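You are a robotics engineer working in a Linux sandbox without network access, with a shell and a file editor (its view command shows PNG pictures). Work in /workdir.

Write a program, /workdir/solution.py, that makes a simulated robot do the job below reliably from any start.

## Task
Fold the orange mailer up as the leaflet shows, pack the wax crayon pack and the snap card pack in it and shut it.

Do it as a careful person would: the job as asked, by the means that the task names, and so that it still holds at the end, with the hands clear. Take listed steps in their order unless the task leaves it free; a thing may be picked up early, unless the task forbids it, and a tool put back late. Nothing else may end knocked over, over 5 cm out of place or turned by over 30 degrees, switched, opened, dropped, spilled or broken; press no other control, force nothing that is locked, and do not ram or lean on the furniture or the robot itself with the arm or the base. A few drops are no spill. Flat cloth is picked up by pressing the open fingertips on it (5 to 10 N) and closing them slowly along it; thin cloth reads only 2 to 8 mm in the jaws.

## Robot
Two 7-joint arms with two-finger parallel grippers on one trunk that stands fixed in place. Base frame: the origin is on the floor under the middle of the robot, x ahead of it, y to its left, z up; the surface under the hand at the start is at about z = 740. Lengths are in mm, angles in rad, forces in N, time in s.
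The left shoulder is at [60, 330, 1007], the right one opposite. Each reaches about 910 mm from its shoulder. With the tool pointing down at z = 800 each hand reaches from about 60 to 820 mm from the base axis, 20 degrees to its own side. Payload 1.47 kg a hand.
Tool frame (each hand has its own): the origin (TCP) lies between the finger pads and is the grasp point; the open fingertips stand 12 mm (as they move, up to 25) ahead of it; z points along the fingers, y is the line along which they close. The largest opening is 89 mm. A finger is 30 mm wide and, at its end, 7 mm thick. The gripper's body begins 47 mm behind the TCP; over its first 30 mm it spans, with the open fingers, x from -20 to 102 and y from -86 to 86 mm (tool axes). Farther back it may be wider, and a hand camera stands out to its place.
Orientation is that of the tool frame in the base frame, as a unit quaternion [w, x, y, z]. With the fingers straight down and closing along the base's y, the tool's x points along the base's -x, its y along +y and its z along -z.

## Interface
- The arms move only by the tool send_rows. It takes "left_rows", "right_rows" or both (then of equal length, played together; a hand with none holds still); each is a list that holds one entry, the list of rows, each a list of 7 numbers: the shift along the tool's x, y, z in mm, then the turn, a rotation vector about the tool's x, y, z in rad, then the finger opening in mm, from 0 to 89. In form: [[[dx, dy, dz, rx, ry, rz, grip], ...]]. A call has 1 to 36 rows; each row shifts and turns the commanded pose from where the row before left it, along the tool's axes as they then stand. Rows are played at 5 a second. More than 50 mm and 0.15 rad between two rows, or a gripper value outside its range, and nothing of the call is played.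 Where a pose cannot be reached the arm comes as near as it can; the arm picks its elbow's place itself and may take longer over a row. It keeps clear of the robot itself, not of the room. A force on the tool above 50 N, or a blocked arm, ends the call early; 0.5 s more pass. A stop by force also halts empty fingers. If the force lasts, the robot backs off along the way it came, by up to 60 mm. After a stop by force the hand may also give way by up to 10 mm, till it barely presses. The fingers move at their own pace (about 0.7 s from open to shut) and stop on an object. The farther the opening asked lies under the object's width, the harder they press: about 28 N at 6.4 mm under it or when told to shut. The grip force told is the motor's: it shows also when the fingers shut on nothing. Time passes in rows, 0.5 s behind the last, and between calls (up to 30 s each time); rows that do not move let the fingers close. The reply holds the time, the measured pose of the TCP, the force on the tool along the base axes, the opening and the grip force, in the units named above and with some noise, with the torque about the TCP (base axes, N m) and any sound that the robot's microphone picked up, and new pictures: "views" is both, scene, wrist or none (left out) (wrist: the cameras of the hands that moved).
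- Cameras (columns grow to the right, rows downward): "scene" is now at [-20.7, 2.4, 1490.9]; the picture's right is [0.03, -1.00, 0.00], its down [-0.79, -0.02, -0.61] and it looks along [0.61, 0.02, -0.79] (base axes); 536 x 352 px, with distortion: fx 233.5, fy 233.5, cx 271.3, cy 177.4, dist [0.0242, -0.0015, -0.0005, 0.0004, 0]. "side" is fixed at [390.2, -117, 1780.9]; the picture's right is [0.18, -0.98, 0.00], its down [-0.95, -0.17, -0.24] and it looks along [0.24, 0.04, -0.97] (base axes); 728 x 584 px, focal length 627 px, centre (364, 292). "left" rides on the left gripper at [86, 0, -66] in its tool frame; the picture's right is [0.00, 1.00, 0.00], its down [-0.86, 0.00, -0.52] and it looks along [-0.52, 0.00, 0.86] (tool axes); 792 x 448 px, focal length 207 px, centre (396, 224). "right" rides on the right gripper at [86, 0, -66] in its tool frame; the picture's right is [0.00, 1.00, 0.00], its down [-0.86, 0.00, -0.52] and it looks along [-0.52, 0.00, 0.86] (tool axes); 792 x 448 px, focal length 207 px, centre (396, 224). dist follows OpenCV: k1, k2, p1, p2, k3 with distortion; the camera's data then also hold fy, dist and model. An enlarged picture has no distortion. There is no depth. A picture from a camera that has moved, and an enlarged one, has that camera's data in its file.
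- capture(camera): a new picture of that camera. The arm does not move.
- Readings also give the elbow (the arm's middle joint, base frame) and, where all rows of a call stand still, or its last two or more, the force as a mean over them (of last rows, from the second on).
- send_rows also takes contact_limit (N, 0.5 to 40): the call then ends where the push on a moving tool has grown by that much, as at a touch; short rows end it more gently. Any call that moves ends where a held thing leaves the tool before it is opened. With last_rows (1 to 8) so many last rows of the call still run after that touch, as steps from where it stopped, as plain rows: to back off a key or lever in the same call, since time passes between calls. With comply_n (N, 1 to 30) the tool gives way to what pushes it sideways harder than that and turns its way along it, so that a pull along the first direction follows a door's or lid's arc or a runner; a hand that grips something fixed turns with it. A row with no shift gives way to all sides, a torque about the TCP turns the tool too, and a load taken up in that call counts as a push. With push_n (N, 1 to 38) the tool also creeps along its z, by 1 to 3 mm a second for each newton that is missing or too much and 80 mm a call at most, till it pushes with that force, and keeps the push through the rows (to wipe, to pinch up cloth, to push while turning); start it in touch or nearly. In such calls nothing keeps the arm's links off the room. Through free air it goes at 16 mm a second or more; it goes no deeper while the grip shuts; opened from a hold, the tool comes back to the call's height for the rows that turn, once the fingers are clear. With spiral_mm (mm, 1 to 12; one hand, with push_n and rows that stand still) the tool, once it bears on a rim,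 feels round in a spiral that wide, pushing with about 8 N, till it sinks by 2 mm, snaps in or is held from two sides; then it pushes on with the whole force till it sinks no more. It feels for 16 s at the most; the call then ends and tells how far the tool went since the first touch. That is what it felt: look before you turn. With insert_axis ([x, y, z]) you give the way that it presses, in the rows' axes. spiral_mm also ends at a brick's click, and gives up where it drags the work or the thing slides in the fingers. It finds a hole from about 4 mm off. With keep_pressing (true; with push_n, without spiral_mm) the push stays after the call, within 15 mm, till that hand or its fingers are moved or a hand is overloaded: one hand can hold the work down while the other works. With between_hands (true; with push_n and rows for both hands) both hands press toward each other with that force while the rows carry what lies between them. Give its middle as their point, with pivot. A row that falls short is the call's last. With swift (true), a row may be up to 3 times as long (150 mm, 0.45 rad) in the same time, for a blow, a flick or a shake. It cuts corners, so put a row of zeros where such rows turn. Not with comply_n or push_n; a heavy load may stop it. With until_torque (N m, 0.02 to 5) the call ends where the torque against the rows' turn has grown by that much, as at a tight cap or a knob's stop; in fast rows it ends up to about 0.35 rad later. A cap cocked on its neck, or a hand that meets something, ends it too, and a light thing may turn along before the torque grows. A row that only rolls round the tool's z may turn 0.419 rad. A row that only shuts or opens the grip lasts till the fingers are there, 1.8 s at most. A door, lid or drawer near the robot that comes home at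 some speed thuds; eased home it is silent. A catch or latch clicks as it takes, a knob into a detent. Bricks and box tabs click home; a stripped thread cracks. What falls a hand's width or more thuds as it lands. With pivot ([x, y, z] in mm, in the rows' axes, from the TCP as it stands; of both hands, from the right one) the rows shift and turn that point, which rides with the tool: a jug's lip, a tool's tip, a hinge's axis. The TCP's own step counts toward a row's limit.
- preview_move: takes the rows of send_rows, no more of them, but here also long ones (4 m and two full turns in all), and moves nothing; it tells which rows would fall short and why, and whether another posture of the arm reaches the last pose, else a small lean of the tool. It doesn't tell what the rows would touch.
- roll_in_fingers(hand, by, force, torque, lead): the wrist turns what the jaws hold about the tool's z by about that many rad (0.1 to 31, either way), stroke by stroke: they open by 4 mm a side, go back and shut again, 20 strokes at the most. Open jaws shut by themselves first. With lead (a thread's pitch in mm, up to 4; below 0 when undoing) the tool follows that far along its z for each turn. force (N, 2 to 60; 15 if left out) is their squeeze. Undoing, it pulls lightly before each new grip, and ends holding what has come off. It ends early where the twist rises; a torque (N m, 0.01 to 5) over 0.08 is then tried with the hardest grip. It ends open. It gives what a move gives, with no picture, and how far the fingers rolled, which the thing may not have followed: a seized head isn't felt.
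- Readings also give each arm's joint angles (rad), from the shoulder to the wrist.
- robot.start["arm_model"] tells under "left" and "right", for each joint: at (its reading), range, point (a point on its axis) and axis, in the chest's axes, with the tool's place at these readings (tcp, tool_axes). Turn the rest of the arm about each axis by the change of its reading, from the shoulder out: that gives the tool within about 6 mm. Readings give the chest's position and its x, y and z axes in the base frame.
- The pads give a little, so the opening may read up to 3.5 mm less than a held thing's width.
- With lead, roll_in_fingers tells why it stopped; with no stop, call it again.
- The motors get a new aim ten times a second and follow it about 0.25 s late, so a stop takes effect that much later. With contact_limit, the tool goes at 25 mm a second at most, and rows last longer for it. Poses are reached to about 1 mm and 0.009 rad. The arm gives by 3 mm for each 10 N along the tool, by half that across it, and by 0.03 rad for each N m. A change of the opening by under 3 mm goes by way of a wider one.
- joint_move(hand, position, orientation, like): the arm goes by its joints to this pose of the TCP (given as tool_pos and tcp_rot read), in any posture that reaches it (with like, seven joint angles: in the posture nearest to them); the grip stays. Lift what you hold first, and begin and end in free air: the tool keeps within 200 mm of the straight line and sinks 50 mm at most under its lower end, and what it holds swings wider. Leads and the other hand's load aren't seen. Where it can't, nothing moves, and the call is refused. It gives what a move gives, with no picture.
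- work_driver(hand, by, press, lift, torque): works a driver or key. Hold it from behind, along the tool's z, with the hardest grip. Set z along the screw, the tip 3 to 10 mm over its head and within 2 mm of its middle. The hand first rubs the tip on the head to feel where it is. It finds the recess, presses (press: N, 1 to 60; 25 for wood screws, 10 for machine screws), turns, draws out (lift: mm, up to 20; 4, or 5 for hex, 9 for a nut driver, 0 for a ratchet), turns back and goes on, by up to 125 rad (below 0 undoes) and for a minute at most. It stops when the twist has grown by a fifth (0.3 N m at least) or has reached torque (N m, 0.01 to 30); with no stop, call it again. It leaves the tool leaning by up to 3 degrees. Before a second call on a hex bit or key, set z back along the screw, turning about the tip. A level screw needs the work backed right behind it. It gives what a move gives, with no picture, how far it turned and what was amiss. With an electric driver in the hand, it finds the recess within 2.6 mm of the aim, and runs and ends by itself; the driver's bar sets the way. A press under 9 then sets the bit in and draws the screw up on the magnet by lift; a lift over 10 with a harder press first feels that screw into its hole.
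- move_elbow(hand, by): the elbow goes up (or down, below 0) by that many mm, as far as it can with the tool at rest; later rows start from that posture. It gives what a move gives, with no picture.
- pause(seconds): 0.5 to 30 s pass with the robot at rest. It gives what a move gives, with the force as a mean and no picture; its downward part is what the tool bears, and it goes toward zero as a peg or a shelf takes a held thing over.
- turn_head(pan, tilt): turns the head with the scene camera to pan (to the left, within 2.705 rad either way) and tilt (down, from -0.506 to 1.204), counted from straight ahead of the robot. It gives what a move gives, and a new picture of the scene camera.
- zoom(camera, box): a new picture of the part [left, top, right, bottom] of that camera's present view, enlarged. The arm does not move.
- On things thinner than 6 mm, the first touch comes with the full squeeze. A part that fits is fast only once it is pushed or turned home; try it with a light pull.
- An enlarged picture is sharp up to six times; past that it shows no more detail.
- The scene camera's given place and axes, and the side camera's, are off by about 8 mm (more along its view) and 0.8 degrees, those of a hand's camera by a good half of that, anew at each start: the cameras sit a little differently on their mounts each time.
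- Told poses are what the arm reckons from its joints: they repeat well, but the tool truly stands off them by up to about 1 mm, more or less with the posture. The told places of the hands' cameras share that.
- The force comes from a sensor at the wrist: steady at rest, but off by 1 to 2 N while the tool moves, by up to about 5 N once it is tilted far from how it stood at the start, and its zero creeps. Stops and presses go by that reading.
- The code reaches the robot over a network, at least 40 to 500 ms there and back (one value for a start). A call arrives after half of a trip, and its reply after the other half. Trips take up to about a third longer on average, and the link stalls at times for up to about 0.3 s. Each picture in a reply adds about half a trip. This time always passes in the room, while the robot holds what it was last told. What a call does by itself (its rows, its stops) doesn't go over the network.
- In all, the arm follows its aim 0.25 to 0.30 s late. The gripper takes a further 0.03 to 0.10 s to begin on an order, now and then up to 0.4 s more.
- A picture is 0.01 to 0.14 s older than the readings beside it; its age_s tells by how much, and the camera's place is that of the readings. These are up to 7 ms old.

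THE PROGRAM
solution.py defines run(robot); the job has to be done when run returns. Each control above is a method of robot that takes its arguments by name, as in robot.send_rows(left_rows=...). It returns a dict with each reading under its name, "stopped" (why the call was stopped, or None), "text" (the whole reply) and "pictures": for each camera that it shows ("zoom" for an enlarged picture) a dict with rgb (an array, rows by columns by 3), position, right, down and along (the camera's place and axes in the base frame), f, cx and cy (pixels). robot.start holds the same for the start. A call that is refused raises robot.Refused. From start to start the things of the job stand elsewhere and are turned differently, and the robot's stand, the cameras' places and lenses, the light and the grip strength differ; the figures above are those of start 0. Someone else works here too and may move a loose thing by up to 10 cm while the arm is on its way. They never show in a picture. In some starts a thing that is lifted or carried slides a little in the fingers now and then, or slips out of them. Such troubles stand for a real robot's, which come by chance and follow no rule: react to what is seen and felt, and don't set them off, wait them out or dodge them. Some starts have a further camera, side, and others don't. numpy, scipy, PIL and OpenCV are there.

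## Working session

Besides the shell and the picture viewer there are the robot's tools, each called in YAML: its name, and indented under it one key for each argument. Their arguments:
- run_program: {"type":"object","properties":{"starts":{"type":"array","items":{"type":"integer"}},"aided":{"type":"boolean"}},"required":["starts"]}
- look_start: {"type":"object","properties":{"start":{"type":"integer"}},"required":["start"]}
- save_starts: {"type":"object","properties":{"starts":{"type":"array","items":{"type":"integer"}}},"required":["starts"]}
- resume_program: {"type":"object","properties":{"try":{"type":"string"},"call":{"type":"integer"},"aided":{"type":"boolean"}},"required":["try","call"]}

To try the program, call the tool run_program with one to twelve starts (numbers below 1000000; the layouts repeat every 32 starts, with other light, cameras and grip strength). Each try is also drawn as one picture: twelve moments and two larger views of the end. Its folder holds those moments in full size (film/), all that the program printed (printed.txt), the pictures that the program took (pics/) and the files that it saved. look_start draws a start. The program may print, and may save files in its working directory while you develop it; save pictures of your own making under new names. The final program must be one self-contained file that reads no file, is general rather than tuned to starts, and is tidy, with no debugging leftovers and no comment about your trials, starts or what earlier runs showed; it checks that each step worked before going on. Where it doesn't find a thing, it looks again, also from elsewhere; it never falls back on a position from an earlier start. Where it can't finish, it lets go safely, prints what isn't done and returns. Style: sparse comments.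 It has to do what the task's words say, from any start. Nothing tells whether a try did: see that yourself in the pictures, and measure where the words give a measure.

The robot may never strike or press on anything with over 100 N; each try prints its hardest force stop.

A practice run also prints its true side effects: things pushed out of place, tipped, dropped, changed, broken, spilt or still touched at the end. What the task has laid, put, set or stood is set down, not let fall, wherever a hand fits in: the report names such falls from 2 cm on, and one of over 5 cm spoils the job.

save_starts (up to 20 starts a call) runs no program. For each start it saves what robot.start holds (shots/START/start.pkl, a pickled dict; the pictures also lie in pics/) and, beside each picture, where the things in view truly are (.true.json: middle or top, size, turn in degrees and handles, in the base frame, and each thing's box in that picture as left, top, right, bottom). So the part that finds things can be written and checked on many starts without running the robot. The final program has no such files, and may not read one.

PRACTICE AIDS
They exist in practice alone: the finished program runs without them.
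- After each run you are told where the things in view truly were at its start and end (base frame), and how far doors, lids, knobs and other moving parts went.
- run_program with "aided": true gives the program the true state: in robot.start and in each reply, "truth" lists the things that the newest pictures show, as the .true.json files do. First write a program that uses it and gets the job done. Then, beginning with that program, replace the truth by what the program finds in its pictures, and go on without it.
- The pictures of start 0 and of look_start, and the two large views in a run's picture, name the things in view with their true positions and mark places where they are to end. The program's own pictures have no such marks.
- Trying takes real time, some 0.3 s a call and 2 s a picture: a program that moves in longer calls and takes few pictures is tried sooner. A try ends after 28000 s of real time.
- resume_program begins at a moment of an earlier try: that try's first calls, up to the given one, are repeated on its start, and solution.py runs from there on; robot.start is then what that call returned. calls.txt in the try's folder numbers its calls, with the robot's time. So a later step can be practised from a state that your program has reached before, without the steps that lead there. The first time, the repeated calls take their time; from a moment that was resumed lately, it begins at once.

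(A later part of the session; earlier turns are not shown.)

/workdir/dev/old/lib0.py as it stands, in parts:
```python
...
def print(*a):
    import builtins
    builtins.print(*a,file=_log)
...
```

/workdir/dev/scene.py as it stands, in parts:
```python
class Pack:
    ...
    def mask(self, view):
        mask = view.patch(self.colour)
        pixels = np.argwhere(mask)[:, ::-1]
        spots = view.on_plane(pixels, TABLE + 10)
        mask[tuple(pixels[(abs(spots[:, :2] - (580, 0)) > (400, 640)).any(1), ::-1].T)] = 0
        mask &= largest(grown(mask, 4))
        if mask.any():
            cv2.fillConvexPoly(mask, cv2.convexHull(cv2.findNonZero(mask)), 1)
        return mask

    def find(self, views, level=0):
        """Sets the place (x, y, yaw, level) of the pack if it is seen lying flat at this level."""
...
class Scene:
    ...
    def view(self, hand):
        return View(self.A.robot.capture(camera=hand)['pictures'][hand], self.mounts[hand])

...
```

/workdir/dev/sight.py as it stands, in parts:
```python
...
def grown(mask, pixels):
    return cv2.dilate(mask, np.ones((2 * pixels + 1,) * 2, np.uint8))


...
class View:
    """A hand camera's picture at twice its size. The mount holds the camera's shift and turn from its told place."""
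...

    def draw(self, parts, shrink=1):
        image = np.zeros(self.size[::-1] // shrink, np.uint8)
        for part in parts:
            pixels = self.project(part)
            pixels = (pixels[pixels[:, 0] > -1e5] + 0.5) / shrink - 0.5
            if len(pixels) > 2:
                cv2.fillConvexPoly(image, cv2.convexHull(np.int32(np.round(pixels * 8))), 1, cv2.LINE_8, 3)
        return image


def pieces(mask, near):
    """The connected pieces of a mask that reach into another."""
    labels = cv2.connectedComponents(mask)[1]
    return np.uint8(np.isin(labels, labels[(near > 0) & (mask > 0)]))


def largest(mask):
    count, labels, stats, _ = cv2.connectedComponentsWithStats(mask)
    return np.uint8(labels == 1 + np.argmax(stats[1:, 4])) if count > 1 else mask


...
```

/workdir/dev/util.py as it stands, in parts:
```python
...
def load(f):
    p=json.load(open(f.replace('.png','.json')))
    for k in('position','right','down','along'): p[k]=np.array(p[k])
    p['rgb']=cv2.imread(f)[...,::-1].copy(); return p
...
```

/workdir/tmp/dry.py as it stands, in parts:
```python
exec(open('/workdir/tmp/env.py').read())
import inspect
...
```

```bash
cd /workdir && cat dev/packs.py dev/lid.py dev/job.py
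```

```text
def leaning(way, lean):
    return axes(-UP * cos(lean) + way * sin(lean), way)


def on_pack(pack, middle, way, lean):
    """The pose of a hand that grasps the pack across its width, with the camera toward this way."""
    return at_tip(middle + (4 + 15 * abs(sin(lean))) * UP, leaning(way, lean), pack.size[1])[:2]


def grasp_of(A, hand, pack, lean):
    x, y, yaw, level = pack.place
    middle, way = np.array([x, y, TABLE + level]), np.array([cos(yaw), sin(yaw), 0])
    return on_pack(pack, middle, way * np.sign(way @ (middle - A.chains[hand].points[0])), lean)


def hand_for(pack):
    return 'left' if pack.place[1] > 0 else 'right'


def can_grasp(A, pack, lean):
    chain = A.chains[hand_for(pack)]
    p, R = grasp_of(A, chain.hand, pack, lean)
    spare = 25 * unit((p - chain.points[0]) * (1, 1, 0))
    found = [chain.posture(p + spare + height * UP, R) for height in (0, 110)]
    return all(miss < 2e-3 and joints[5] > 0.25 for joints, miss in found)


def locate(S, pack):
    if pack.find(S.views):
        return
    for x, height in ((S.edge + 150, 300), (S.edge + 300, 330), (S.edge + 40, 330)):
        if pack.find(S.watch(x, height)):
            return
    raise Failure(f"the {pack.name} can't be seen lying on the table")


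def pick(A, S, hand, pack, lean):
    """Grasps a pack, looking at it again on the way down until it stays where it is."""
    width = pack.size[1]
    p, R = grasp_of(A, hand, pack, lean)
    A.grip(width + 24, hand)
    A.swing(hand, (p + 110 * UP, R, 0))
    for height in (110, 30, 30, 30, 30):
        A.go(hand, (p + height * UP, R, width + 24))
        if not pack.find([S.view(hand)]):
            raise Snag(f'the {pack.name} has gone')
        (before, Q), (p, R) = (p, R), grasp_of(A, hand, pack, lean)
        if R[:, 0] @ Q[:, 0] < 0:
            raise Snag(f'the {pack.name} has been turned')
        if height == 30 and np.linalg.norm(p - before) < 4:
            break
    if A.go(hand, (p + 24 * UP, R, width + 24), (p, R, width + 24), contact_limit=7):
        raise Snag('a finger came down on something')
    A.grip(width - 8, hand)
    st(A, S.frame(), 'grasp', [hand])
    check_held(A, hand, pack)


def check_held(A, hand, pack):
    if not -4.5 < A.opening(hand) - pack.size[1] < 4:
        raise Snag(f"the {pack.name} isn't in the fingers")


def set_down(A, hand, pack, p, R):
    grip = A.aim[hand][2]
    A.go(hand, (p + 8 * UP, R, grip), step=30, carrying=True)
    check_held(A, hand, pack)
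    A.go(hand, (p - 3 * UP, R, grip), contact_limit=3)
    A.grip(pack.size[1] + 7, hand)


def is_aside(S, place, frames, room=66):
    outline, middle = np.vstack(list(CLOUDS.values()))[::5], (*place[:2], TABLE)
    return (abs(place[1]) > (335 if place[0] > S.edge + 120 else 450)
            and all(np.linalg.norm(outline - F.local(middle), axis=1).min() > room for F in frames))


def draw_near(A, S, pack):
    """Drags a pack that lies too far away to be grasped, with a fingertip on its top."""
    hand, top = hand_for(pack), np.array([*pack.place[:2], TABLE + pack.size[2]])
    way = unit((top - A.chains[hand].points[0]) * (1, 1, 0))
    pose = at_tip(top - 12 * way, leaning(way, 62), x=-15)
    A.grip(0, hand)
    A.swing(hand, raised(pose, 70))
    A.press(hand, pose, 7)
    st(A, S.frame(), 'drag', [hand])
    A.shift(hand, -100 * way, step=15)
    A.shift(hand, 90 * UP)


def park(A, S, pack, frames):
    """Moves a pack, just above the table, to a bare place at the side."""
    hand = hand_for(pack)
    spots = [np.array([max(S.edge + 135, 590) + x, side_of(hand) * y, TABLE])
             for y in (410, 380, 450, 490) for x in (0, 60, -40)]
    spot = next((s for s in spots if is_aside(S, s, frames, 76) and S.is_bare(s, pack)), None)
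    lean = next((a for a in (0, -15, 15, 30, 45, 55) if can_grasp(A, pack, a)), None)
    log('park', pack.name, pack.place, spot, lean)
    if lean is None:
        return draw_near(A, S, pack)
    if spot is None:
        raise Failure(f'there is no room for the {pack.name} at the side')
    pick(A, S, hand, pack, lean)
    p, R = on_pack(pack, spot, np.array([1, 0, 0]), lean)
    A.go(hand, A.shifted(hand, 12 * UP), (p + 12 * UP, R, A.aim[hand][2]), step=30, carrying=True)
    set_down(A, hand, pack, p, R)
    A.shift(hand, 110 * UP)


def stow(A, S, pack, level, way):
    """Lays a pack in the box, coming in from the side below the open lid."""
    hand = hand_for(pack)
    F = S.frame().facing([0, -side_of(hand), 0])
    p, R = on_pack(pack, F.point(0, 4, level), F.way(way), pack.lean)
    above, beside = p + (78 - level) * UP, p + F.way(-210, 0, 0)
    pick(A, S, hand, pack, pack.lean)
    grip = A.aim[hand][2]
    A.go(hand, A.shifted(hand, 12 * UP), (beside + (12 - level) * UP, R, grip), step=30, carrying=True)
    check_held(A, hand, pack)
    S.glance(other(hand))
    A.go(hand, (beside + (78 - level) * UP + F.way(50, 0, 0), R, grip), (above, R, grip), (above, R, grip),
         step=30, carrying=True)
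    set_down(A, hand, pack, p, R)
    st(A, F, 'put', [hand])
    A.go(hand, (above + 12 * UP, R, A.aim[hand][2]))
    pack.find([S.view(hand)], level)
    A.shift(hand, F.way(-230, 0, 30))


def on_wing(F, tilt, fold, grip, back=0, lean=15):
    """The pose of a hand that pinches the wing at +u, with the lid tilt degrees past upright."""
    along, inward = F.way(0, -sin(tilt), cos(tilt)), F.way(0, -cos(tilt), -sin(tilt))
    outward = F.way(cos(fold), 0, 0) + inward * sin(fold)
    R = axes(-along * cos(lean) - outward * sin(lean), along * sin(lean) - outward * cos(lean))
    tip = F.point(82, 57, 63.3) + np.interp(lean, (15, 70), (66, 62)) * along
    tip += np.interp(lean, (15, 70), (29, 22)) * outward
    return at_tip(tip - back * R[:, 2], R)[0], R, grip


def behind_box(F, z, v=72):
    """The finger stands behind the back wall, and its knuckle bears on the lid."""
    R = F.tool([-sin(18), sin(10), -cos(18)], [1, 0, 0])
    return at_tip(F.point(-38, v, 63) + (63 - z) * R[:, 2], R)


def flap_point(F, fold, u, d, tilt=49):
    return F.point(u, 57 - 110 * sin(tilt) - d * sin(tilt + fold), 63.3 + 110 * cos(tilt) + d * cos(tilt + fold))


def level_tool(F, a):
    return F.tool([-1, 0, 0], [0, sin(a), -cos(a)])


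def on_flap(F, fold, u, grip=0):
    R = level_tool(F, 49 + fold)
    return at_tip(flap_point(F, fold, u, 40), R)[0], R, grip


def against_flap(F, point):
    return at_tip(point + F.way(0, -18, 10.5), level_tool(F, 100))


def tuck_wings(A, S):
    """Both hands fold the wings and lower the lid until the wings are between the side walls."""
    sides = {h: side_frame(S, h) for h in HANDS}
    tilt, lean = S.angle('back') + S.angle('lid') - 90, np.interp(S.values[0], (500, 560), (70, 80))
    A.grip(44, *HANDS)
    for h in HANDS:
        A.swing(h, on_wing(sides[h], tilt, 0, 44, 80, lean))
    S.glance(*HANDS)
    A.together({h: [on_wing(sides[h], tilt, 0, 44, 0, lean)] for h in HANDS}, step=30)
    A.grip(0, *HANDS)
    st(A, sides['right'], 'pinch')
    if min(map(A.opening, HANDS)) < 1.2:
        raise Snag('the fingers missed a wing')
    S.expect({'lid': 91, 'flap': 88, ('wing', 1): 89, ('wing', -1): 89})
    A.together({h: [on_wing(sides[h], t, 0, 0, 0, lean) for t in steps(tilt, 0, 6)] for h in HANDS})
    for h in HANDS:
        A.grip(16, h)
        A.go(h, *[on_wing(sides[h], 0, 0, 16, 0, a) for a in steps(lean, 15, 8)])
        A.grip(0, h)
    st(A, sides['right'], 'upright')
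    A.together({h: [on_wing(sides[h], 0, w, 0) for w in steps(0, 93, 6)] for h in HANDS})
    st(A, sides['right'], 'folded')
    A.together({h: [on_wing(sides[h], t, np.interp(t, (20, 40), (93, 90)), 0) for t in steps(0, 48, 4)] for h in HANDS})
    st(A, sides['right'], 'lowered')


def tuck_flap(A, S):
    """The left hand keeps the lid down while the right one folds the flap and leads it behind the front wall."""
    L, R = (side_frame(S, h) for h in HANDS)

    def let_go(hand, F, grip):
        A.grip(14, hand)
        A.go(hand, on_wing(F, 48, 90, 14, 45), step=15)
        A.shift(hand, F.way(130, 0, 70), grip)
    let_go('left', L, 0)
    A.swing('left', raised(behind_box(L, 60, 110), 110))
    A.go('left', behind_box(L, 68, 82), behind_box(L, 60, 73), behind_box(L, 56), behind_box(L, 54))
    A.grip(14, 'right')
    A.go('left', behind_box(L, 51), step=3)
    let_go('right', R, 36)
    st(A, R, 'held')
    bent = np.clip(S.angle('flap'), -40, 40)
    A.swing('right', on_flap(R, bent, 170, 36))
    A.go('right', on_flap(R, bent, 60, 36), step=30)
    A.grip(0, 'right')
    st(A, R, 'pinch')
    A.go('right', *[on_flap(R, f, 60) for f in steps(bent, 91, 7)])
    A.wait(3)
    A.go('right', *[on_flap(R, f, 60) for f in steps(91, 51, 7)])
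    A.grip(20, 'right')
    A.go('right', on_flap(R, 51, 100, 20), *[against_flap(R, flap_point(R, 25, u, 30)) for u in (100, 100, 48)], step=25)
    st(A, R, 'over')
    A.go('right', *[against_flap(R, flap_point(R, f, 48, np.interp(f, (50, 80), (38, 43)))) for f in steps(40, 128, 7)])
    st(A, R, 'f128')
    for k in (1, 2, 3):
        A.together({'left': [behind_box(L, 51 - 7.5 * j) for j in (k - 0.5, k)],
                    'right': [against_flap(R, R.point(48, -30 - 4 * j, 91 - 4.5 * j)) for j in (k - 0.5, k)]})
        st(A, R, 'k%d' % k)
    A.go('right', A.shifted('right', R.way(0, -22, 3)), A.shifted('right', R.way(130, -22, 20)), step=20)
    A.go('left', A.shifted('left', L.way(0, 10, 20)), A.shifted('left', L.way(60, 30, 120)), step=15)
    st(A, R, 'free')


def press_lid(A, S):
    F = side_frame(S, 'left')
    top = at_tip(F.point(0, -35, 64.5), F.tool(-UP, [1, 0, 0]))
    A.go('left', raised(top, 110), raised(top, 70))
    A.go('left', raised(top, -3), step=8)
    st(A, F, 'top')
    A.go('left', raised(top, 6), raised(top, 12), raised(top, 110), step=15)


class Job:
    def __init__(self, robot):
        self.A = Arms(robot)
        self.S = Scene(self.A)
        self.cards = Pack('snap card pack', (82, 56, 19), (255, 315, 0.27, (0.5, -1, 0.5)), 15)
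        self.crayons = Pack('wax crayon pack', (95, 52, 18), (138, 200, 0.27, (-1, 0.5, 0.5)), 0)
        self.mishaps = Snag, robot.Refused

    def back_off(self):
        """Lets go and draws both hands back along their fingers and up."""
        A = self.A
        for hand in sorted(HANDS, key=lambda h: A.force(h)[2]):
            A.aim[hand] = (*A.pose(hand), A.aim[hand][2])
            try:
                if A.opening(hand) > max(1.2, A.aim[hand][2] + 1):
                    A.grip(min(89, A.opening(hand) + 12), hand)
                if A.tip(hand)[2] < TABLE + 190:
                    A.shift(hand, -60 * A.aim[hand][1][:, 2], step=15)
                    A.shift(hand, max(0, TABLE + 150 - A.tip(hand)[2]) * UP, step=25)
            except self.mishaps:
                pass

    def achieve(self, aim, done, act, tries=3):
        """Acts and looks until the aim is seen to be reached."""
        for _ in range(tries):
            if done():
                return
            try:
                act()
            except self.mishaps as mishap:
                print(f'{aim}: {mishap}')
                log('SNAG', aim, str(mishap)[:200])
                self.back_off()
            self.S.look()
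            mark(self, aim)
        if not done():
            raise Failure(f'failed to {aim}')

    def clear_away(self, pack, frames):
        """Keeps a pack off the blank's way and out of the hands' room."""
        A, S = self.A, self.S

        def clear():
            locate(S, pack)
            return is_aside(S, pack.place, frames) and can_grasp(A, pack, pack.lean)
        self.achieve(f'move the {pack.name} aside', clear, lambda: park(A, S, pack, frames), 5)

    def bring(self, x, y, yaw, slack):
        A, S, goal = self.A, self.S, Frame([x, y, TABLE], yaw)

        def there():
            return abs(S.values[0] - x) < slack and abs(S.values[1] - y) < 25 and abs(wrap(S.values[2] - yaw)) < 3

        def slide():
            if S.angle('front') > 45:
                return slide_by_wall(A, S, goal)
            for pack in (self.cards, self.crayons):
                self.clear_away(pack, plan_stroke(A, S, goal)[0])
            slide_blank(A, S, *plan_stroke(A, S, goal))
        self.achieve('slide the mailer into place', there, slide, 7)

    def fold_walls(self):
        A, S = self.A, self.S
        side = 1 if abs(wrap(S.values[2])) < 90 else -1
        aside = np.interp(S.edge, (310, 360), (-165, -40))  # a near wrist has to stay beside its shoulder
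        for wall, fold, x, y, twist in (('front', fold_front, 79, aside, 12), ('back', fold_back, 89, 0, -4)):
            def act():
                self.bring(max(S.edge + x, 394), y * side, -90 + (90 - twist) * side, 5)
                fold(A, S)
            self.achieve(f'fold up the {wall} wall', lambda: S.angle(wall) > 74, act)

    def fold_ears(self):
        A, S = self.A, self.S
        for hand in HANDS[::-1]:
            def act():
                self.bring(max(S.edge + 75, 455), 0, -90, 25)
                fold_ears(A, S, hand)
            self.achieve('fold in the ears',
                         lambda: min(S.angle(ear, -side_of(hand)) for ear in ('front ear', 'back ear')) > 55, act)

    def roll_sides(self):
        A, S = self.A, self.S
        for hand in HANDS:
            def act():
                self.bring(S.edge + 6, 0, -90, 6)
                roll_side(A, S, hand)
            self.achieve('roll in the side walls',
                         lambda: min(S.angle(part, -side_of(hand)) for part in ('outer', 'top', 'inner')) > 70, act, 1)

    def pack_up(self):
        A, S = self.A, self.S
        self.bring(max(S.edge + 45, 480), 0, -90, 20)
        for pack, level, way in ((self.cards, CARD, (0, 1, 0)), (self.crayons, CARD + 19, (1, 0, 0))):
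            def act():
                self.clear_away(pack, [])
                stow(A, S, pack, level, way)
            self.achieve(f'pack the {pack.name}',
                         lambda: pack.place[3] > 0 and np.linalg.norm(pack.place[:2] - S.values[:2]) < 25, act)

    def shut(self):
        A, S = self.A, self.S

        def act():
            tuck_wings(A, S)
            tuck_flap(A, S)
            press_lid(A, S)
        self.achieve('shut the lid', lambda: S.angle('lid') > 84, act, 1)


def run(robot):
    job = Job(Spy(robot))
    stages = [('find the mailer', job.S.survey), ('fold up the walls', job.fold_walls),
              ('fold in the ears', job.fold_ears), ('roll in the side walls', job.roll_sides),
              ('pack both packs', job.pack_up), ('shut the lid', job.shut)]
    stages = resume(job, stages)
    for i, (_, stage) in enumerate(stages):
        try:
            stage()
        except (Failure, *job.mishaps) as reason:
            job.back_off()
            print(f'Stopped: {reason}. Not done: {", ".join(name for name, _ in stages[i:])}.')
            log('FAILED', reason)
            return
    print('The mailer is folded, packed and shut.')
    log('DONE')
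```

```bash
cd /workdir && ls runs/043_start3 runs/043_start3/pics | head -80; grep -n "" runs/043_start3/log.txt | tail -40 | cut -c1-220
```

```text
runs/043_start3:
calls.txt
captures.txt
film
film.png
log.txt
pics
printed.txt
solution.py
state_107.pkl
state_136.pkl
state_149.pkl
state_170.pkl
state_190.pkl
state_203.pkl
state_233.pkl
state_256.pkl
state_269.pkl
state_28.pkl
state_290.pkl
state_300.pkl
state_309.pkl
state_318.pkl
state_43.pkl
state_56.pkl
state_69.pkl
state_94.pkl

runs/043_start3/pics:
000_left.json
000_left.png
000_right.json
000_right.png
000_scene.json
000_scene.png
000_side.json
000_side.png
002_left.json
002_left.png
003_right.json
003_right.png
005_left.json
005_left.png
006_right.json
006_right.png
012_left.json
012_left.png
013_right.json
013_right.png
018_right.json
018_right.png
020_right.json
020_right.png
032_left.json
032_left.png
033_right.json
033_right.png
040_left.json
040_left.png
041_right.json
041_right.png
052_left.json
052_left.png
053_right.json
053_right.png
058_left.json
058_left.png
059_right.json
059_right.png
067_left.json
067_left.png
069_right.json
069_right.png
074_left.json
074_left.png
075_right.json
075_right.png
083_left.json
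083_left.png
084_right.json
98:open c241 R[124 -14 89] F[0 0 1] o48.1 | 316,6,741 y-90 t0 | RI=4 RO=82 RT=5
99:STOP 243 stopped in row 6 (right hand): the held thing left the tool; the commanded pose is now the measured one
100:g30 c244 R[81 -14 23] F[-1 1 2] o30.0 | 316,5,742 y-90 t0 | RI=54 RO=90 RT=99
101:g0 c245 R[91 -15 30] F[1 0 -3] o9.2 | 315,5,743 y-90 t1 | RI=109 RT=71
102:down c246 R[90 -15 27] F[7 -7 20] e7 o9.2 | 316,6,741 y-90 t0 | 
103:down c247 R[90 -14 26] F[9 -9 30] e11 o9.2 | 316,7,741 y-90 t0 | 
104:SOUND 248 heard: click, click
105:down c248 R[89 -14 25] F[8 -8 37] e15 o9.6 | 316,7,741 y-90 t0 | RI=100 RT=81
106:top c250 R[86 -14 65] F[3 -6 20] e8 | 317,7,741 y-90 t0 | RI=89 RT=91
107: look [317.1 6. -89.9] 0.000 err [0.1 -1. 0.1] 
108:MARK roll in the side walls call 256 t=440 317,7,741 y-90 t0 | 
109: glance [0.6 0.6 -0. ] 0.000
110:pinch c262 R[-30 -57 38] F[0 1 1] o3.0 | 314,7,742 y-90 t0 | 
111: look [481.8 -0.2 -90.1] 0.000 err [1.8 -1.2 -0.1] 
112:MARK slide the mailer into place call 269 t=459 480,1,741 y-90 t0 | 
113: pack snap [591.2 -411.8 -0.1 0. ] 0.014 err [2.2 -1.8 -0.1] z749 t0
114: pack snap [589.1 -408.6 0.6 0. ] 0.000 err [0.1 1.4 0.6] z749 t0
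115: pack snap [589.7 -408.8 0.6 0. ] 0.017 err [0.7 1.2 0.6] z749 t0
116:grasp c277 R[408 109 8] F[0 1 0] o55.9 | 480,1,741 y-90 t0 | 
117: glance [-1.5 -1.3 -0. ] 0.000
118:put c283 R[0 3 12] F[0 0 0] o63.3 | 480,1,741 y-90 t0 | 
119: pack snap [466.7 7.3 11. 2.5] 0.000 err [-18.3 7.3 11. ] z752 t0
120: look [481.8 0.1 -90.2] 0.000 err [1.8 -0.9 -0.2] 
121:MARK pack the snap card pack call 290 t=482 480,1,741 y-90 t0 | 
122: pack wax [543. 352.3 37. 0. ] 0.000 err [-0. 0.3 0. ] z749 t0
123: pack wax [541.1 350.7 36.9 0. ] 0.302 err [-1.9 -1.3 -0.1] z749 t0
124:SNAG pack the wax crayon pack the wax crayon pack has gone
125: look [481.9 -0.2 -90.2] 0.000 err [1.9 -1.2 -0.2] 
126:MARK pack the wax crayon pack call 300 t=494 480,1,741 y-90 t0 | 
127: pack wax [542.7 352.4 37.1 0. ] 0.000 err [-0.3 0.4 0.1] z749 t0
128: pack wax [541. 350.7 36.7 0. ] 0.306 err [-2. -1.3 -0.3] z749 t0
129:SNAG pack the wax crayon pack the wax crayon pack has gone
130: look [481.8 -0.3 -90.2] 0.000 err [1.8 -1.3 -0.2] 
131:MARK pack the wax crayon pack call 309 t=503 480,1,741 y-90 t0 | 
132: pack wax [542.8 352.5 37.2 0. ] 0.000 err [-0.2 0.5 0.2] z749 t0
133: pack wax [541.1 350.7 37. 0. ] 0.311 err [-1.9 -1.3 0. ] z749 t0
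134:SNAG pack the wax crayon pack the wax crayon pack has gone
135: look [481.6 -0.5 -90.2] 0.000 err [1.6 -1.5 -0.2] 
136:MARK pack the wax crayon pack call 318 t=511 480,1,741 y-90 t0 | 
137:FAILED failed to pack the wax crayon pack
```

```bash
cd /workdir && cat tmp/env.py; ls runs/043_start3/pics | tail -30; sed -n 285,300p runs/043_start3/calls.txt | cut -c1-150
```

```text
import sys,pickle,json,glob,time,os
sys.path.insert(0,'/workdir/dev')
os.chdir('/workdir/tmp')
for n in 'core devtools sight scene cage walls sides packs lid job'.split(): exec(compile(open(f'/workdir/dev/{n}.py').read(),n,'exec'))
os.chdir('/workdir'); _log=sys.stdout
from util import load, sheet
EDGE={**{s:360 for s in range(32)},**{s:310 for s in (3,4,6,12,18,26,28,29)},**{s:410 for s in (5,7,8,13,14,15,17,21,27)},24:510}
def shot_truth(s):
    T={}
    for f in glob.glob(f'/workdir/shots/{s}/pics/*.true.json'):
        for t in json.load(open(f))['things']: T[t['name']]=t
    return T
def start(s): return pickle.load(open(f'/workdir/shots/{s}/start.pkl','rb'))
def overlay(view,parts,mask=None):
    im=np.uint8(view.rgb[...,::-1]*255).copy()
    if mask is not None: cv2.drawContours(im,cv2.findContours(mask,cv2.RETR_LIST,cv2.CHAIN_APPROX_NONE)[0],-1,(255,0,0),1)
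    for p in view.project(np.vstack(parts)):
        if view.inside(p): cv2.circle(im,tuple(np.int32(np.round(p*8))),8,(0,255,255),-1,cv2.LINE_AA,3)
    return im
class Fake:
    Refused=KeyError
    def __init__(self,s): self.start=start(s)
313_right.json
313_right.png
315_right.json
315_right.png
319_left.json
319_left.png
325_right.json
325_right.png
329_left.json
329_left.png
330_right.json
330_right.png
335_left.json
335_left.png
340_left.json
340_left.png
341_right.json
341_right.png
344_left.json
344_left.png
349_left.json
349_left.png
350_right.json
350_right.png
353_left.json
353_left.png
358_left.json
358_left.png
359_right.json
359_right.png
285 477.8 s capture
286 479.8 s send_rows
287 480.7 s joint_move
288 482.5 s joint_move
289 482.6 s capture
290 482.6 s capture
291 484.5 s send_rows
292 486.4 s joint_move
293 488.0 s send_rows
294 488.1 s capture
295 489.8 s send_rows
296 490.6 s send_rows
297 492.6 s joint_move
298 493.6 s joint_move
299 493.6 s capture
300 493.7 s capture
```

```bash
cd /workdir && cat dev/util.py; cat runs/043_start3/captures.txt | tail -16 | cut -c1-30; python3 - <<'P'
import cv2,numpy as np
a=cv2.imread('runs/043_start3/pics/335_left.png'); b=cv2.imread('runs/043_start3/pics/329_left.png'); c=cv2.imread('runs/043_start3/pics/325_right.png');d=cv2.imread('runs/043_start3/pics/344_left.png')
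cv2.imwrite('tmp/a.png',np.vstack([np.hstack([a,b]),np.hstack([c,d])]))
P
```

```text
import json,glob,numpy as np,cv2,sys,os
def load(f):
    p=json.load(open(f.replace('.png','.json')))
    for k in('position','right','down','along'): p[k]=np.array(p[k])
    p['rgb']=cv2.imread(f)[...,::-1].copy(); return p
def proj(p,P):
    d=P-np.asarray(p['position']); z=d@np.asarray(p['along']); x=d@np.asarray(p['right'])/z; y=d@np.asarray(p['down'])/z
    if 'dist' in p:
        k1,k2,p1,p2,k3=p['dist']; r2=x*x+y*y; g=1+k1*r2+k2*r2*r2+k3*r2**3
        x,y=x*g+2*p1*x*y+p2*(r2+2*x*x), y*g+p1*(r2+2*y*y)+2*p2*x*y
    return np.stack([p['f']*x+p['cx'],p.get('fy',p['f'])*y+p['cy']],-1)
def plane(p,o,eu,ev,ur,vr,s):
    us=np.arange(ur[0],ur[1],1/s); vs=np.arange(vr[1],vr[0],-1/s)
    P=np.asarray(o,float)+us[None,:,None]*np.asarray(eu,float)+vs[:,None,None]*np.asarray(ev,float)
    uv=proj(p,P).astype(np.float32)
    return cv2.remap(p['rgb'],uv[...,0],uv[...,1],cv2.INTER_LINEAR)
def grid(im,ur,vr,s,step=10,lab=20):
    im=im.copy(); ov=im.copy()
    for u in range(int(np.ceil(ur[0]/step))*step,int(ur[1]),step):
        x=int(round((u-ur[0])*s)); cv2.line(ov,(x,0),(x,im.shape[0]),(0,0,255) if u%50==0 else (255,255,255),1)
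    for v in range(int(np.ceil(vr[0]/step))*step,int(vr[1]),step):
        y=int(round((vr[1]-v)*s)); cv2.line(ov,(0,y),(im.shape[1],y),(0,0,255) if v%50==0 else (255,255,255),1)
    im=cv2.addWeighted(im,0.7,ov,0.3,0)
    for u in range(int(np.ceil(ur[0]/lab))*lab,int(ur[1]),lab): cv2.putText(im,str(u),(int((u-ur[0])*s)-10,12),0,0.4,(255,255,0),1)
    for v in range(int(np.ceil(vr[0]/lab))*lab,int(vr[1]),lab): cv2.putText(im,str(v),(2,int((vr[1]-v)*s)+4),0,0.4,(255,255,0),1)
    return im
def sheet(files,out,cols=3,w=640):
    ims=[]
    for f in files:
        i=cv2.imread(f); i=cv2.resize(i,(w,int(i.shape[0]*w/i.shape[1])),interpolation=cv2.INTER_AREA); cv2.putText(i,os.path.basename(f)[:-4],(4,16),0,0.55,(0,255,255),1); ims.append(i)
    H=max(i.shape[0] for i in ims); ims=[np.pad(i,((0,H-i.shape[0]),(0,0),(0,0))) for i in ims]
    while len(ims)%cols: ims.append(np.zeros_like(ims[0]))
    cv2.imwrite(out,np.vstack([np.hstack(ims[k:k+cols]) for k in range(0,len(ims),cols)]))
269 right {'LI': 85.7, 'LT': 9
273 right {'LI': 85.7, 'LT': 9
275 right {'LI': 85.7, 'LT': 9
279 left {'LI': 85.7, 'LT': 93
285 right {'LI': 85.7, 'LT': 9
289 left {'LI': 85.7, 'LT': 93
290 right {'LI': 85.7, 'LT': 9
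294 left {'LI': 85.7, 'LT': 93
299 left {'LI': 85.7, 'LT': 93
300 right {'LI': 85.7, 'LT': 9
303 left {'LI': 85.7, 'LT': 93
308 left {'LI': 85.7, 'LT': 93
309 right {'LI': 85.7, 'LT': 9
312 left {'LI': 85.7, 'LT': 93
317 left {'LI': 85.7, 'LT': 93
318 right {'LI': 85.7, 'LT': 9
```

View /workdir/tmp/a.png

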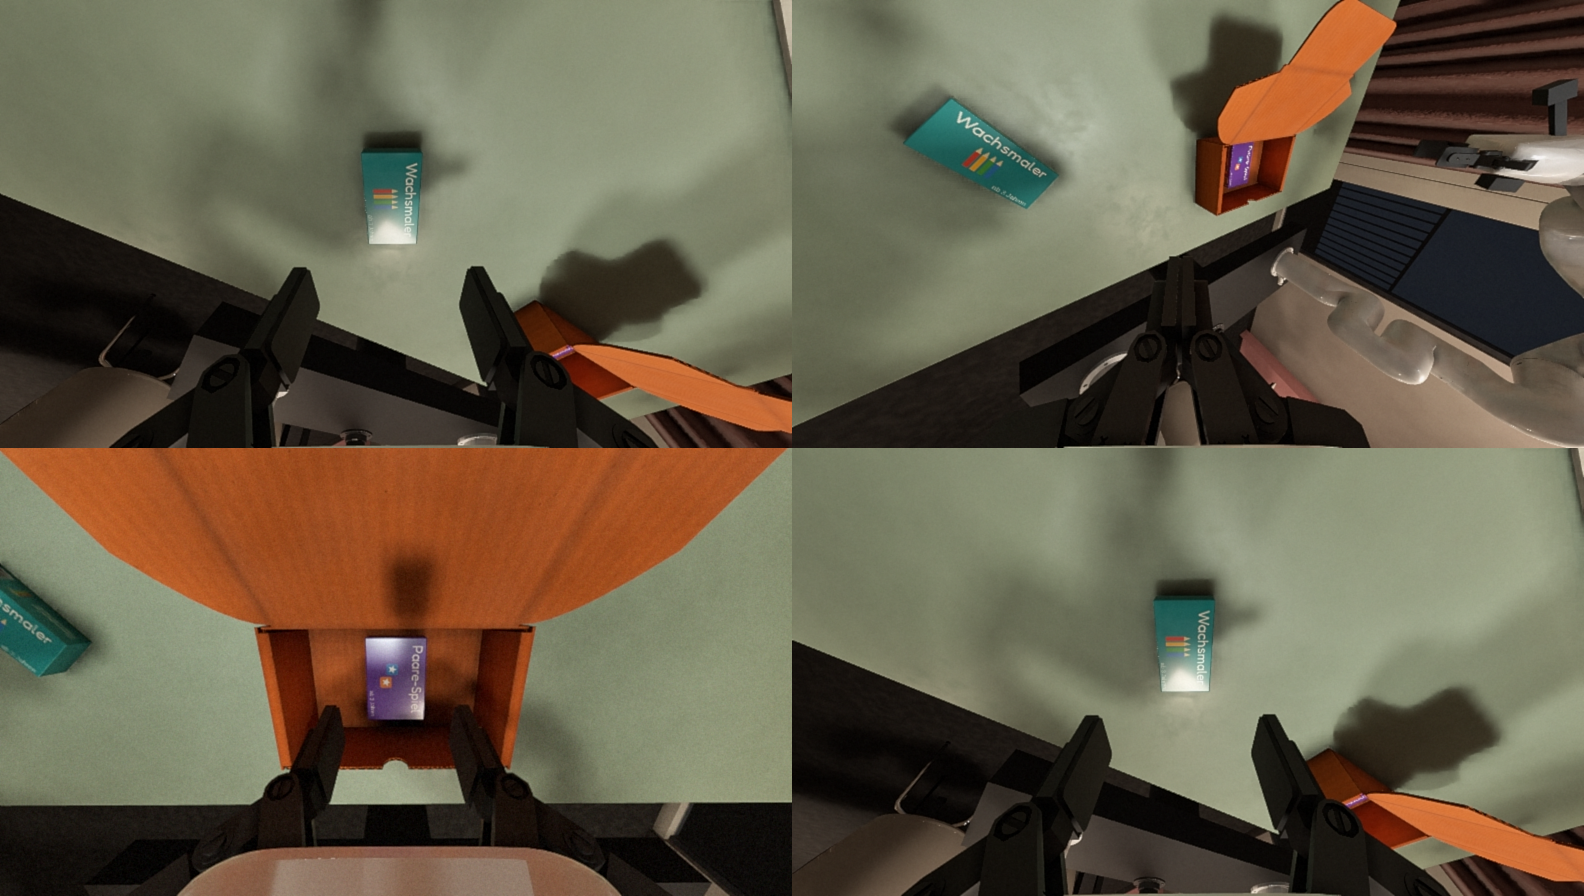

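```bash
cd /workdir && cat > tmp/g1.py <<'P'
exec(open('/workdir/tmp/env.py').read())
cards = Pack('snap card pack', (82, 56, 19), (255, 315, 0.27, (0.5, -1, 0.5)), 15)
cray = Pack('wax crayon pack', (95, 52, 18), (138, 200, 0.27, (-1, 0.5, 0.5)), 0)
out=[]
for f in sorted(glob.glob('runs/04[023]_*/pics/*_[lr]*t.png')):
    im=cv2.imread(f); hsv=cv2.cvtColor(im,cv2.COLOR_BGR2HSV)
    for P in (cards,cray):
        m=np.uint8((hsv[...,0]*2.>P.colour[0])&(hsv[...,0]*2.<P.colour[1])&(hsv[...,1]>70)&(hsv[...,2]>40))
        m=cv2.morphologyEx(m,cv2.MORPH_OPEN,np.ones((3,3),np.uint8))
        if m.sum()<600: continue
        m=largest(grown(m,2))
        ring=(grown(m,4)>0)
        b=(hsv[...,2][ring&(hsv[...,1]<70)]>200).sum()
        if b>60:
            x,y,w,h=cv2.boundingRect(m); c=(x+w//2,y+h//2); r=int(max(w,h)*0.8)
            out.append((b,f,P.name,c,r))
out.sort(reverse=True); print(len(out))
pickle.dump(out,open('tmp/glare.pkl','wb'))
ims=[]
for b,f,n,c,r in out[:40]:
    im=cv2.imread(f); im=cv2.getRectSubPix(im,(2*r,2*r),c); im=cv2.resize(im,(190,190)); cv2.putText(im,f[5:8]+f[14:].replace('pics/','')[:-4],(2,12),0,0.4,(0,255,255),1); ims.append(im)
while len(ims)%8: ims.append(0*ims[0])
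cv2.imwrite('tmp/a.png',np.vstack([np.hstack(ims[k:k+8]) for k in range(0,len(ims),8)]))
P
python3 tmp/g1.py
```

```text
431
```

View /workdir/tmp/a.png

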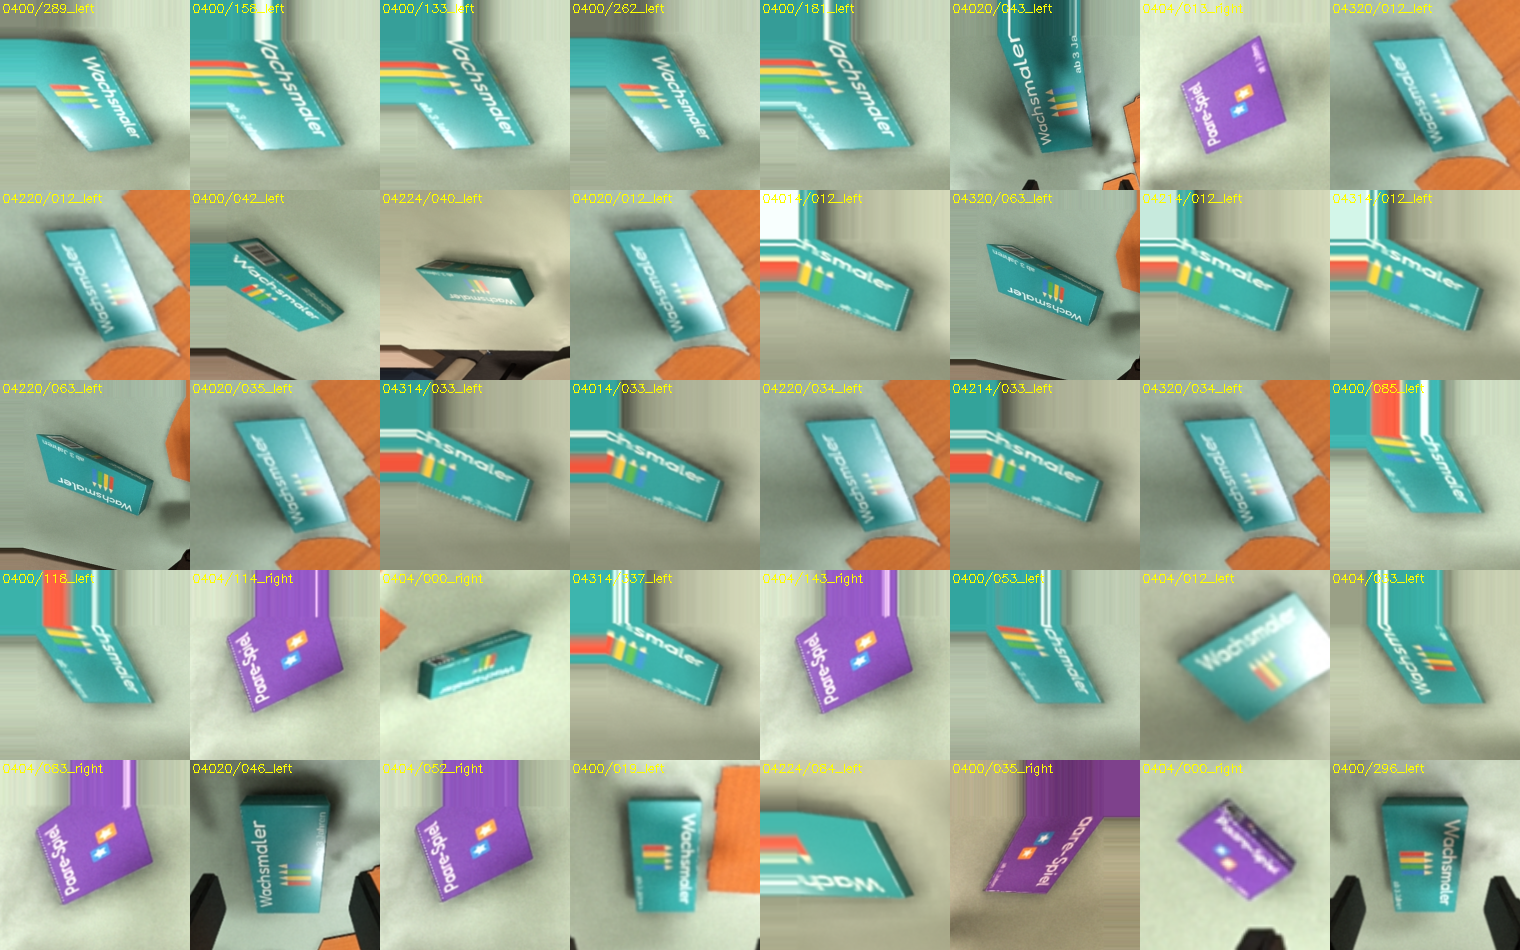

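```bash
cd /workdir && python3 - <<'P'
import re
s=open('dev/sight.py').read()
s=s.replace('''    def draw(self, parts, shrink=1):''','''    def allow_for_glare(self, mask):
        """Bright spots on or beside a glossy thing no longer count as bare table."""
        usual = np.median(np.r_[self.value[self.pale & (grown(mask, 40) > 0)], 0.5])
        self.pale &= grown(pieces(np.uint8(self.value > 1.12 * usual), grown(mask, 12)), 12) == 0

    def draw(self, parts, shrink=1):''')
open('dev/sight.py','w').write(s)
s=open('dev/scene.py').read()
s=s.replace('''            cv2.fillConvexPoly(mask, cv2.convexHull(cv2.findNonZero(mask)), 1)
''','''            cv2.fillConvexPoly(mask, cv2.convexHull(cv2.findNonZero(mask)), 1)
            view.allow_for_glare(mask)
''')
open('dev/scene.py','w').write(s)
P
cat > tmp/g2.py <<'P'
exec(open('/workdir/tmp/env.py').read())
cards = Pack('snap card pack', (82, 56, 19), (255, 315, 0.27, (0.5, -1, 0.5)), 15)
cray = Pack('wax crayon pack', (95, 52, 18), (138, 200, 0.27, (-1, 0.5, 0.5)), 0)
real=View.allow_for_glare
for f,P,l in [('043_start3/pics/335_left',cray,0),('043_start3/pics/325_right',cards,2.5),('040_start4/pics/012_left',cray,0),('043_start20/pics/012_left',cray,0),('040_start20/pics/046_left',cray,0),('040_start0/pics/289_left',cray,0),('042_start24/pics/040_left',cray,0)]:
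    for g in (lambda s,m:0, real):
        View.allow_for_glare=g
        v=View(load('runs/'+f+'.png'),np.zeros(6)); t=time.time(); print(f,end=''); P.find([v],l)
P
python3 tmp/g2.py
```

```text
043_start3/pics/335_left pack wax [566.2 374.5 37.5 0. ] 0.270 None
043_start3/pics/335_left pack wax [539.4 353.8 37.6 0. ] 0.000 None
043_start3/pics/325_right pack snap [464.4 9.5 5.9 2.5] 0.000 None
043_start3/pics/325_right pack snap [464.4 9.5 5.9 2.5] 0.000 None
040_start4/pics/012_left pack wax [523.9 314.4 117.1 0. ] 0.031 None
040_start4/pics/012_left pack wax [523.9 314.4 117.1 0. ] 0.000 None
043_start20/pics/012_left pack wax [667.1 323.2 6.3 0. ] 0.000 None
043_start20/pics/012_left pack wax [667.1 323.2 6.3 0. ] 0.000 None
040_start20/pics/046_left pack wax [743.2 348.4 13.5 0. ] 0.000 None
040_start20/pics/046_left pack wax [743.2 348.4 13.5 0. ] 0.000 None
040_start0/pics/289_left pack wax [593.9 413.2 0.1 0. ] 0.000 None
040_start0/pics/289_left pack wax [593.9 413.2 0.1 0. ] 0.000 None
042_start24/pics/040_left pack wax [717.1 476.5 90. 0. ] 0.034 None
042_start24/pics/040_left pack wax [717.1 476.5 90. 0. ] 0.022 None
```

```bash
cd /workdir && grep -n "STOP\|SNAG\|SOUND\|^g0\|^g30\|^down.*o[0-9]\|^top" runs/043_start{12,14,20,21}/log.txt | cut -c14-200
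```

```text
t12/log.txt:24:SNAG slide the mailer into place a fingertip caught on the table
t12/log.txt:92:g30 c238 L[81 -15 22] F[-1 -1 3] o30.0 | 316,1,741 y-90 t0 | LI=54 LO=90 LT=99
t12/log.txt:93:g0 c239 L[91 -15 29] F[1 0 -5] e3 o9.2 | 316,2,743 y-90 t1 | LFE=90 LI=110 LT=70
t12/log.txt:94:down c240 L[91 -15 27] F[12 -9 23] e8 o9.2 | 317,2,741 y-90 t0 | 
t12/log.txt:95:down c241 L[91 -15 27] F[12 -11 33] e12 o9.2 | 317,2,741 y-90 t0 | 
t12/log.txt:96:SOUND 242 heard: click, click
t12/log.txt:97:down c242 L[90 -14 26] F[10 -10 37] e15 o9.6 | 317,2,741 y-90 t1 | LI=100 LT=80
t12/log.txt:98:top c244 L[87 -15 65] F[4 -8 21] e8 | 317,2,741 y-90 t0 | LI=88 LT=92
t12/log.txt:104:STOP 260 stopped in row 6 (right hand): the held thing left the tool; the commanded pose is now the measured one
t12/log.txt:105:g30 c261 R[80 -15 23] F[0 -1 0] o30.0 | 317,0,741 y-90 t0 | RI=54 RO=90 RT=99
t12/log.txt:106:g0 c262 R[88 -14 32] F[-3 0 0] o17.2 | 318,-1,745 y-90 t2 | RI=90 RT=79
t12/log.txt:107:down c263 R[88 -14 25] F[6 -5 18] e6 o16.4 | 318,-1,742 y-90 t0 | RI=95 RT=75
t12/log.txt:108:down c264 R[88 -14 25] F[8 -9 30] e10 o16.4 | 318,-1,741 y-90 t0 | 
t12/log.txt:109:down c265 R[88 -14 23] F[6 -7 35] e13 o16.4 | 318,0,742 y-90 t2 | 
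t12/log.txt:110:down c266 R[88 -14 21] F[5 -7 36] e14 o16.8 | 318,0,742 y-90 t4 | 
t12/log.txt:111:down c267 R[88 -14 19] F[4 -5 36] e15 o16.8 | 318,0,742 y-90 t5 | 
t12/log.txt:112:down c268 R[88 -14 15] F[4 -3 35] e15 o16.4 | 318,0,742 y-90 t6 | RI=99
t12/log.txt:113:STOP 269 stopped in row 1 (right hand): the force on the tool passed its limit at 50 N (the readings are from after the stop); the commanded pose is now the measured one
t12/log.txt:114:SNAG roll in the side walls stopped in row 1 (right hand): the force on the tool passed its limit at 50 N (the readings are from after the stop); the commanded pose is now
t12/log.txt:152:SOUND 374 heard: click, click
t12/log.txt:153:top c374 L[-1 -35 62] F[-1 -1 3] R[-178 -82 108] F[0 0 1] | 482,1,741 y-89 t0 | TF=88 lid=91
t14/log.txt:30:STOP 65 stopped in row 3 (left hand): the force on the tool passed its limit at 50 N (the readings are from after the stop); the commanded pose is now the measured one
t14/log.txt:31:SNAG fold up the front wall stopped in row 3 (left hand): the force on the tool passed its limit at 50 N (the readings are from after the stop); the commanded pose is now t
t14/log.txt:83:g30 c221 L[82 -14 23] F[1 1 4] o28.1 | 415,1,741 y-90 t0 | LI=55 LO=90 LT=99 lid=-50
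t14/log.txt:84:g0 c222 L[91 -15 29] F[2 1 -2] e3 o9.7 | 415,1,742 y-89 t1 | LI=109 LT=71
t14/log.txt:85:down c223 L[91 -15 27] F[7 -7 18] e8 o9.7 | 415,1,741 y-90 t1 | 
t14/log.txt:86:down c224 L[91 -15 27] F[7 -7 24] e11 o9.7 | 415,1,741 y-90 t1 | 
t14/log.txt:87:down c225 L[91 -15 26] F[8 -9 30] e15 o9.7 | 415,1,742 y-90 t1 | LI=103 LT=77
t14/log.txt:88:SOUND 226 heard: click, click
t14/log.txt:89:down c226 L[91 -15 26] F[7 -9 34] e18 o9.7 | 415,1,742 y-90 t1 | LI=100 LT=80
t14/log.txt:90:top c228 L[87 -15 65] F[3 -6 17] e8 | 415,1,741 y-90 t0 | LI=93 LT=87
t14/log.txt:96:STOP 244 stopped in row 6 (right hand): the held thing left the tool; the commanded pose is now the measured one
t14/log.txt:97:g30 c245 R[81 -15 23] F[1 -1 2] o30.8 | 415,-3,741 y-90 t0 | RBE=90 RI=52 RO=90 RT=99
t14/log.txt:98:g0 c246 R[91 -15 30] F[2 0 -2] o9.2 | 415,-2,743 y-90 t1 | RI=110 RT=70
t14/log.txt:99:down c247 R[90 -14 27] F[6 -5 15] e7 o9.2 | 416,0,741 y-90 t0 | 
t14/log.txt:100:down c248 R[89 -14 26] F[6 -7 22] e11 o9.2 | 416,0,742 y-90 t0 | 
t14/log.txt:101:down c249 R[89 -13 26] F[7 -9 29] e15 o9.2 | 417,0,742 y-90 t1 | RI=107 RT=73
t14/log.txt:102:SOUND 250 heard: click, click
t14/log.txt:103:down c250 R[89 -13 25] F[6 -9 33] e18 o9.7 | 417,0,742 y-90 t1 | RI=100 RT=80
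t14/log.txt:104:top c252 R[87 -14 65] F[3 -6 18] e8 | 417,0,741 y-90 t0 | RI=93 RT=88
t14/log.txt:142:top c358 L[0 -35 62] F[-1 0 3] R[-178 -81 107] F[-1 0 0] | 482,0,741 y-89 t0 | TF=87 lid=92
t20/log.txt:56:STOP 135 stopped in row 4 (right hand): the held thing left the tool; the commanded pose is now the measured one
t20/log.txt:83:g30 c221 L[82 -15 23] F[1 0 4] o28.4 | 367,0,741 y-91 t0 | LI=55 LO=90 LT=99
t20/log.txt:84:g0 c222 L[91 -16 29] F[1 1 -5] e3 o9.2 | 366,0,743 y-91 t1 | LI=109 LT=71
t20/log.txt:85:down c223 L[91 -16 27] F[9 -8 19] e8 o9.2 | 367,0,741 y-91 t0 | 
t20/log.txt:86:down c224 L[91 -15 26] F[10 -9 26] e11 o9.7 | 367,0,741 y-91 t0 | LI=103 LT=77
t20/log.txt:87:SOUND 225 heard: click, click
t20/log.txt:88:down c225 L[91 -14 25] F[8 -9 30] e14 o9.7 | 367,0,741 y-91 t0 | 
t20/log.txt:89:top c227 L[87 -15 65] F[3 -7 19] e8 | 367,0,741 y-91 t0 | LI=89 LT=91
t20/log.txt:95:STOP 243 stopped in row 6 (right hand): the held thing left the tool; the commanded pose is now the measured one
t20/log.txt:96:g30 c244 R[81 -15 22] F[-1 -1 0] o30.4 | 368,-3,741 y-92 t0 | RI=55 RO=90 RT=98
t20/log.txt:97:g0 c245 R[90 -15 30] F[0 1 -5] o9.9 | 369,-3,744 y-93 t1 | RI=110 RT=69
t20/log.txt:98:down c246 R[90 -14 26] F[4 -5 14] e6 o9.2 | 370,-2,741 y-92 t0 | 
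t20/log.txt:99:down c247 R[90 -14 26] F[7 -8 23] e10 o9.2 | 370,-2,742 y-92 t0 | 
t20/log.txt:100:down c248 R[90 -14 25] F[7 -8 30] e14 o9.2 | 370,-1,742 y-92 t1 | RI=105 RT=75
t20/log.txt:101:SOUND 249 heard: click, click
t20/log.txt:102:down c249 R[89 -13 24] F[6 -8 34] e17 o9.7 | 370,-1,742 y-92 t1 | RI=100 RT=81
t20/log.txt:103:top c251 R[87 -14 66] F[3 -6 19] e9 | 371,-1,741 y-92 t0 | RI=91 RT=89
t20/log.txt:141:top c353 L[0 -36 62] F[0 -1 2] R[-179 -81 108] F[1 0 0] | 484,-2,741 y-90 t0 | TF=88 lid=91
t21/log.txt:16:SNAG slide the mailer into place a fingertip caught on the table
t21/log.txt:25:SNAG slide the mailer into place a fingertip caught on the table
t21/log.txt:93:g30 c235 L[81 -15 23] F[-2 -1 1] o30.0 | 417,1,741 y-90 t0 | LI=56 LO=90 LT=99
t21/log.txt:94:g0 c236 L[91 -15 29] F[2 0 -5] e2 o9.7 | 417,2,742 y-90 t0 | LI=109 LT=71
t21/log.txt:95:down c237 L[90 -14 28] F[6 -8 16] e8 o9.7 | 418,2,741 y-90 t0 | LI=101 LT=79
t21/log.txt:96:SOUND 238 heard: click, click
t21/log.txt:97:down c238 L[90 -14 26] F[6 -7 19] e11 o9.7 | 418,2,741 y-90 t0 | 
t21/log.txt:98:top c240 L[87 -14 66] F[3 -7 18] e9 | 418,2,741 y-90 t0 | LBE=90 LI=91 LT=89
t21/log.txt:104:STOP 256 stopped in row 6 (right hand): the held thing left the tool; the commanded pose is now the measured one
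t21/log.txt:105:g30 c257 R[81 -15 22] F[1 0 0] o30.4 | 419,0,741 y-90 t0 | RBE=90 RI=54 RO=90 RT=99
t21/log.txt:106:g0 c258 R[91 -15 30] F[2 0 -2] o9.1 | 419,0,744 y-90 t1 | RI=110 RT=70
t21/log.txt:107:down c259 R[89 -14 25] F[5 -4 13] e6 o9.1 | 420,2,742 y-90 t0 | 
t21/log.txt:108:down c260 R[89 -14 25] F[5 -7 20] e10 o9.7 | 420,3,741 y-90 t0 | RI=104 RT=76
t21/log.txt:109:SOUND 261 heard: click, click
t21/log.txt:110:down c261 R[89 -13 23] F[4 -5 24] e12 o9.7 | 420,3,741 y-90 t0 | RI=100 RT=80
t21/log.txt:111:top c263 R[87 -14 66] F[3 -7 19] e9 | 420,3,741 y-90 t0 | RI=92 RT=89
t21/log.txt:149:top c365 L[0 -35 62] F[-2 0 2] R[-178 -82 108] F[0 0 0] | 483,-1,741 y-89 t0 | TF=88 lid=92
```

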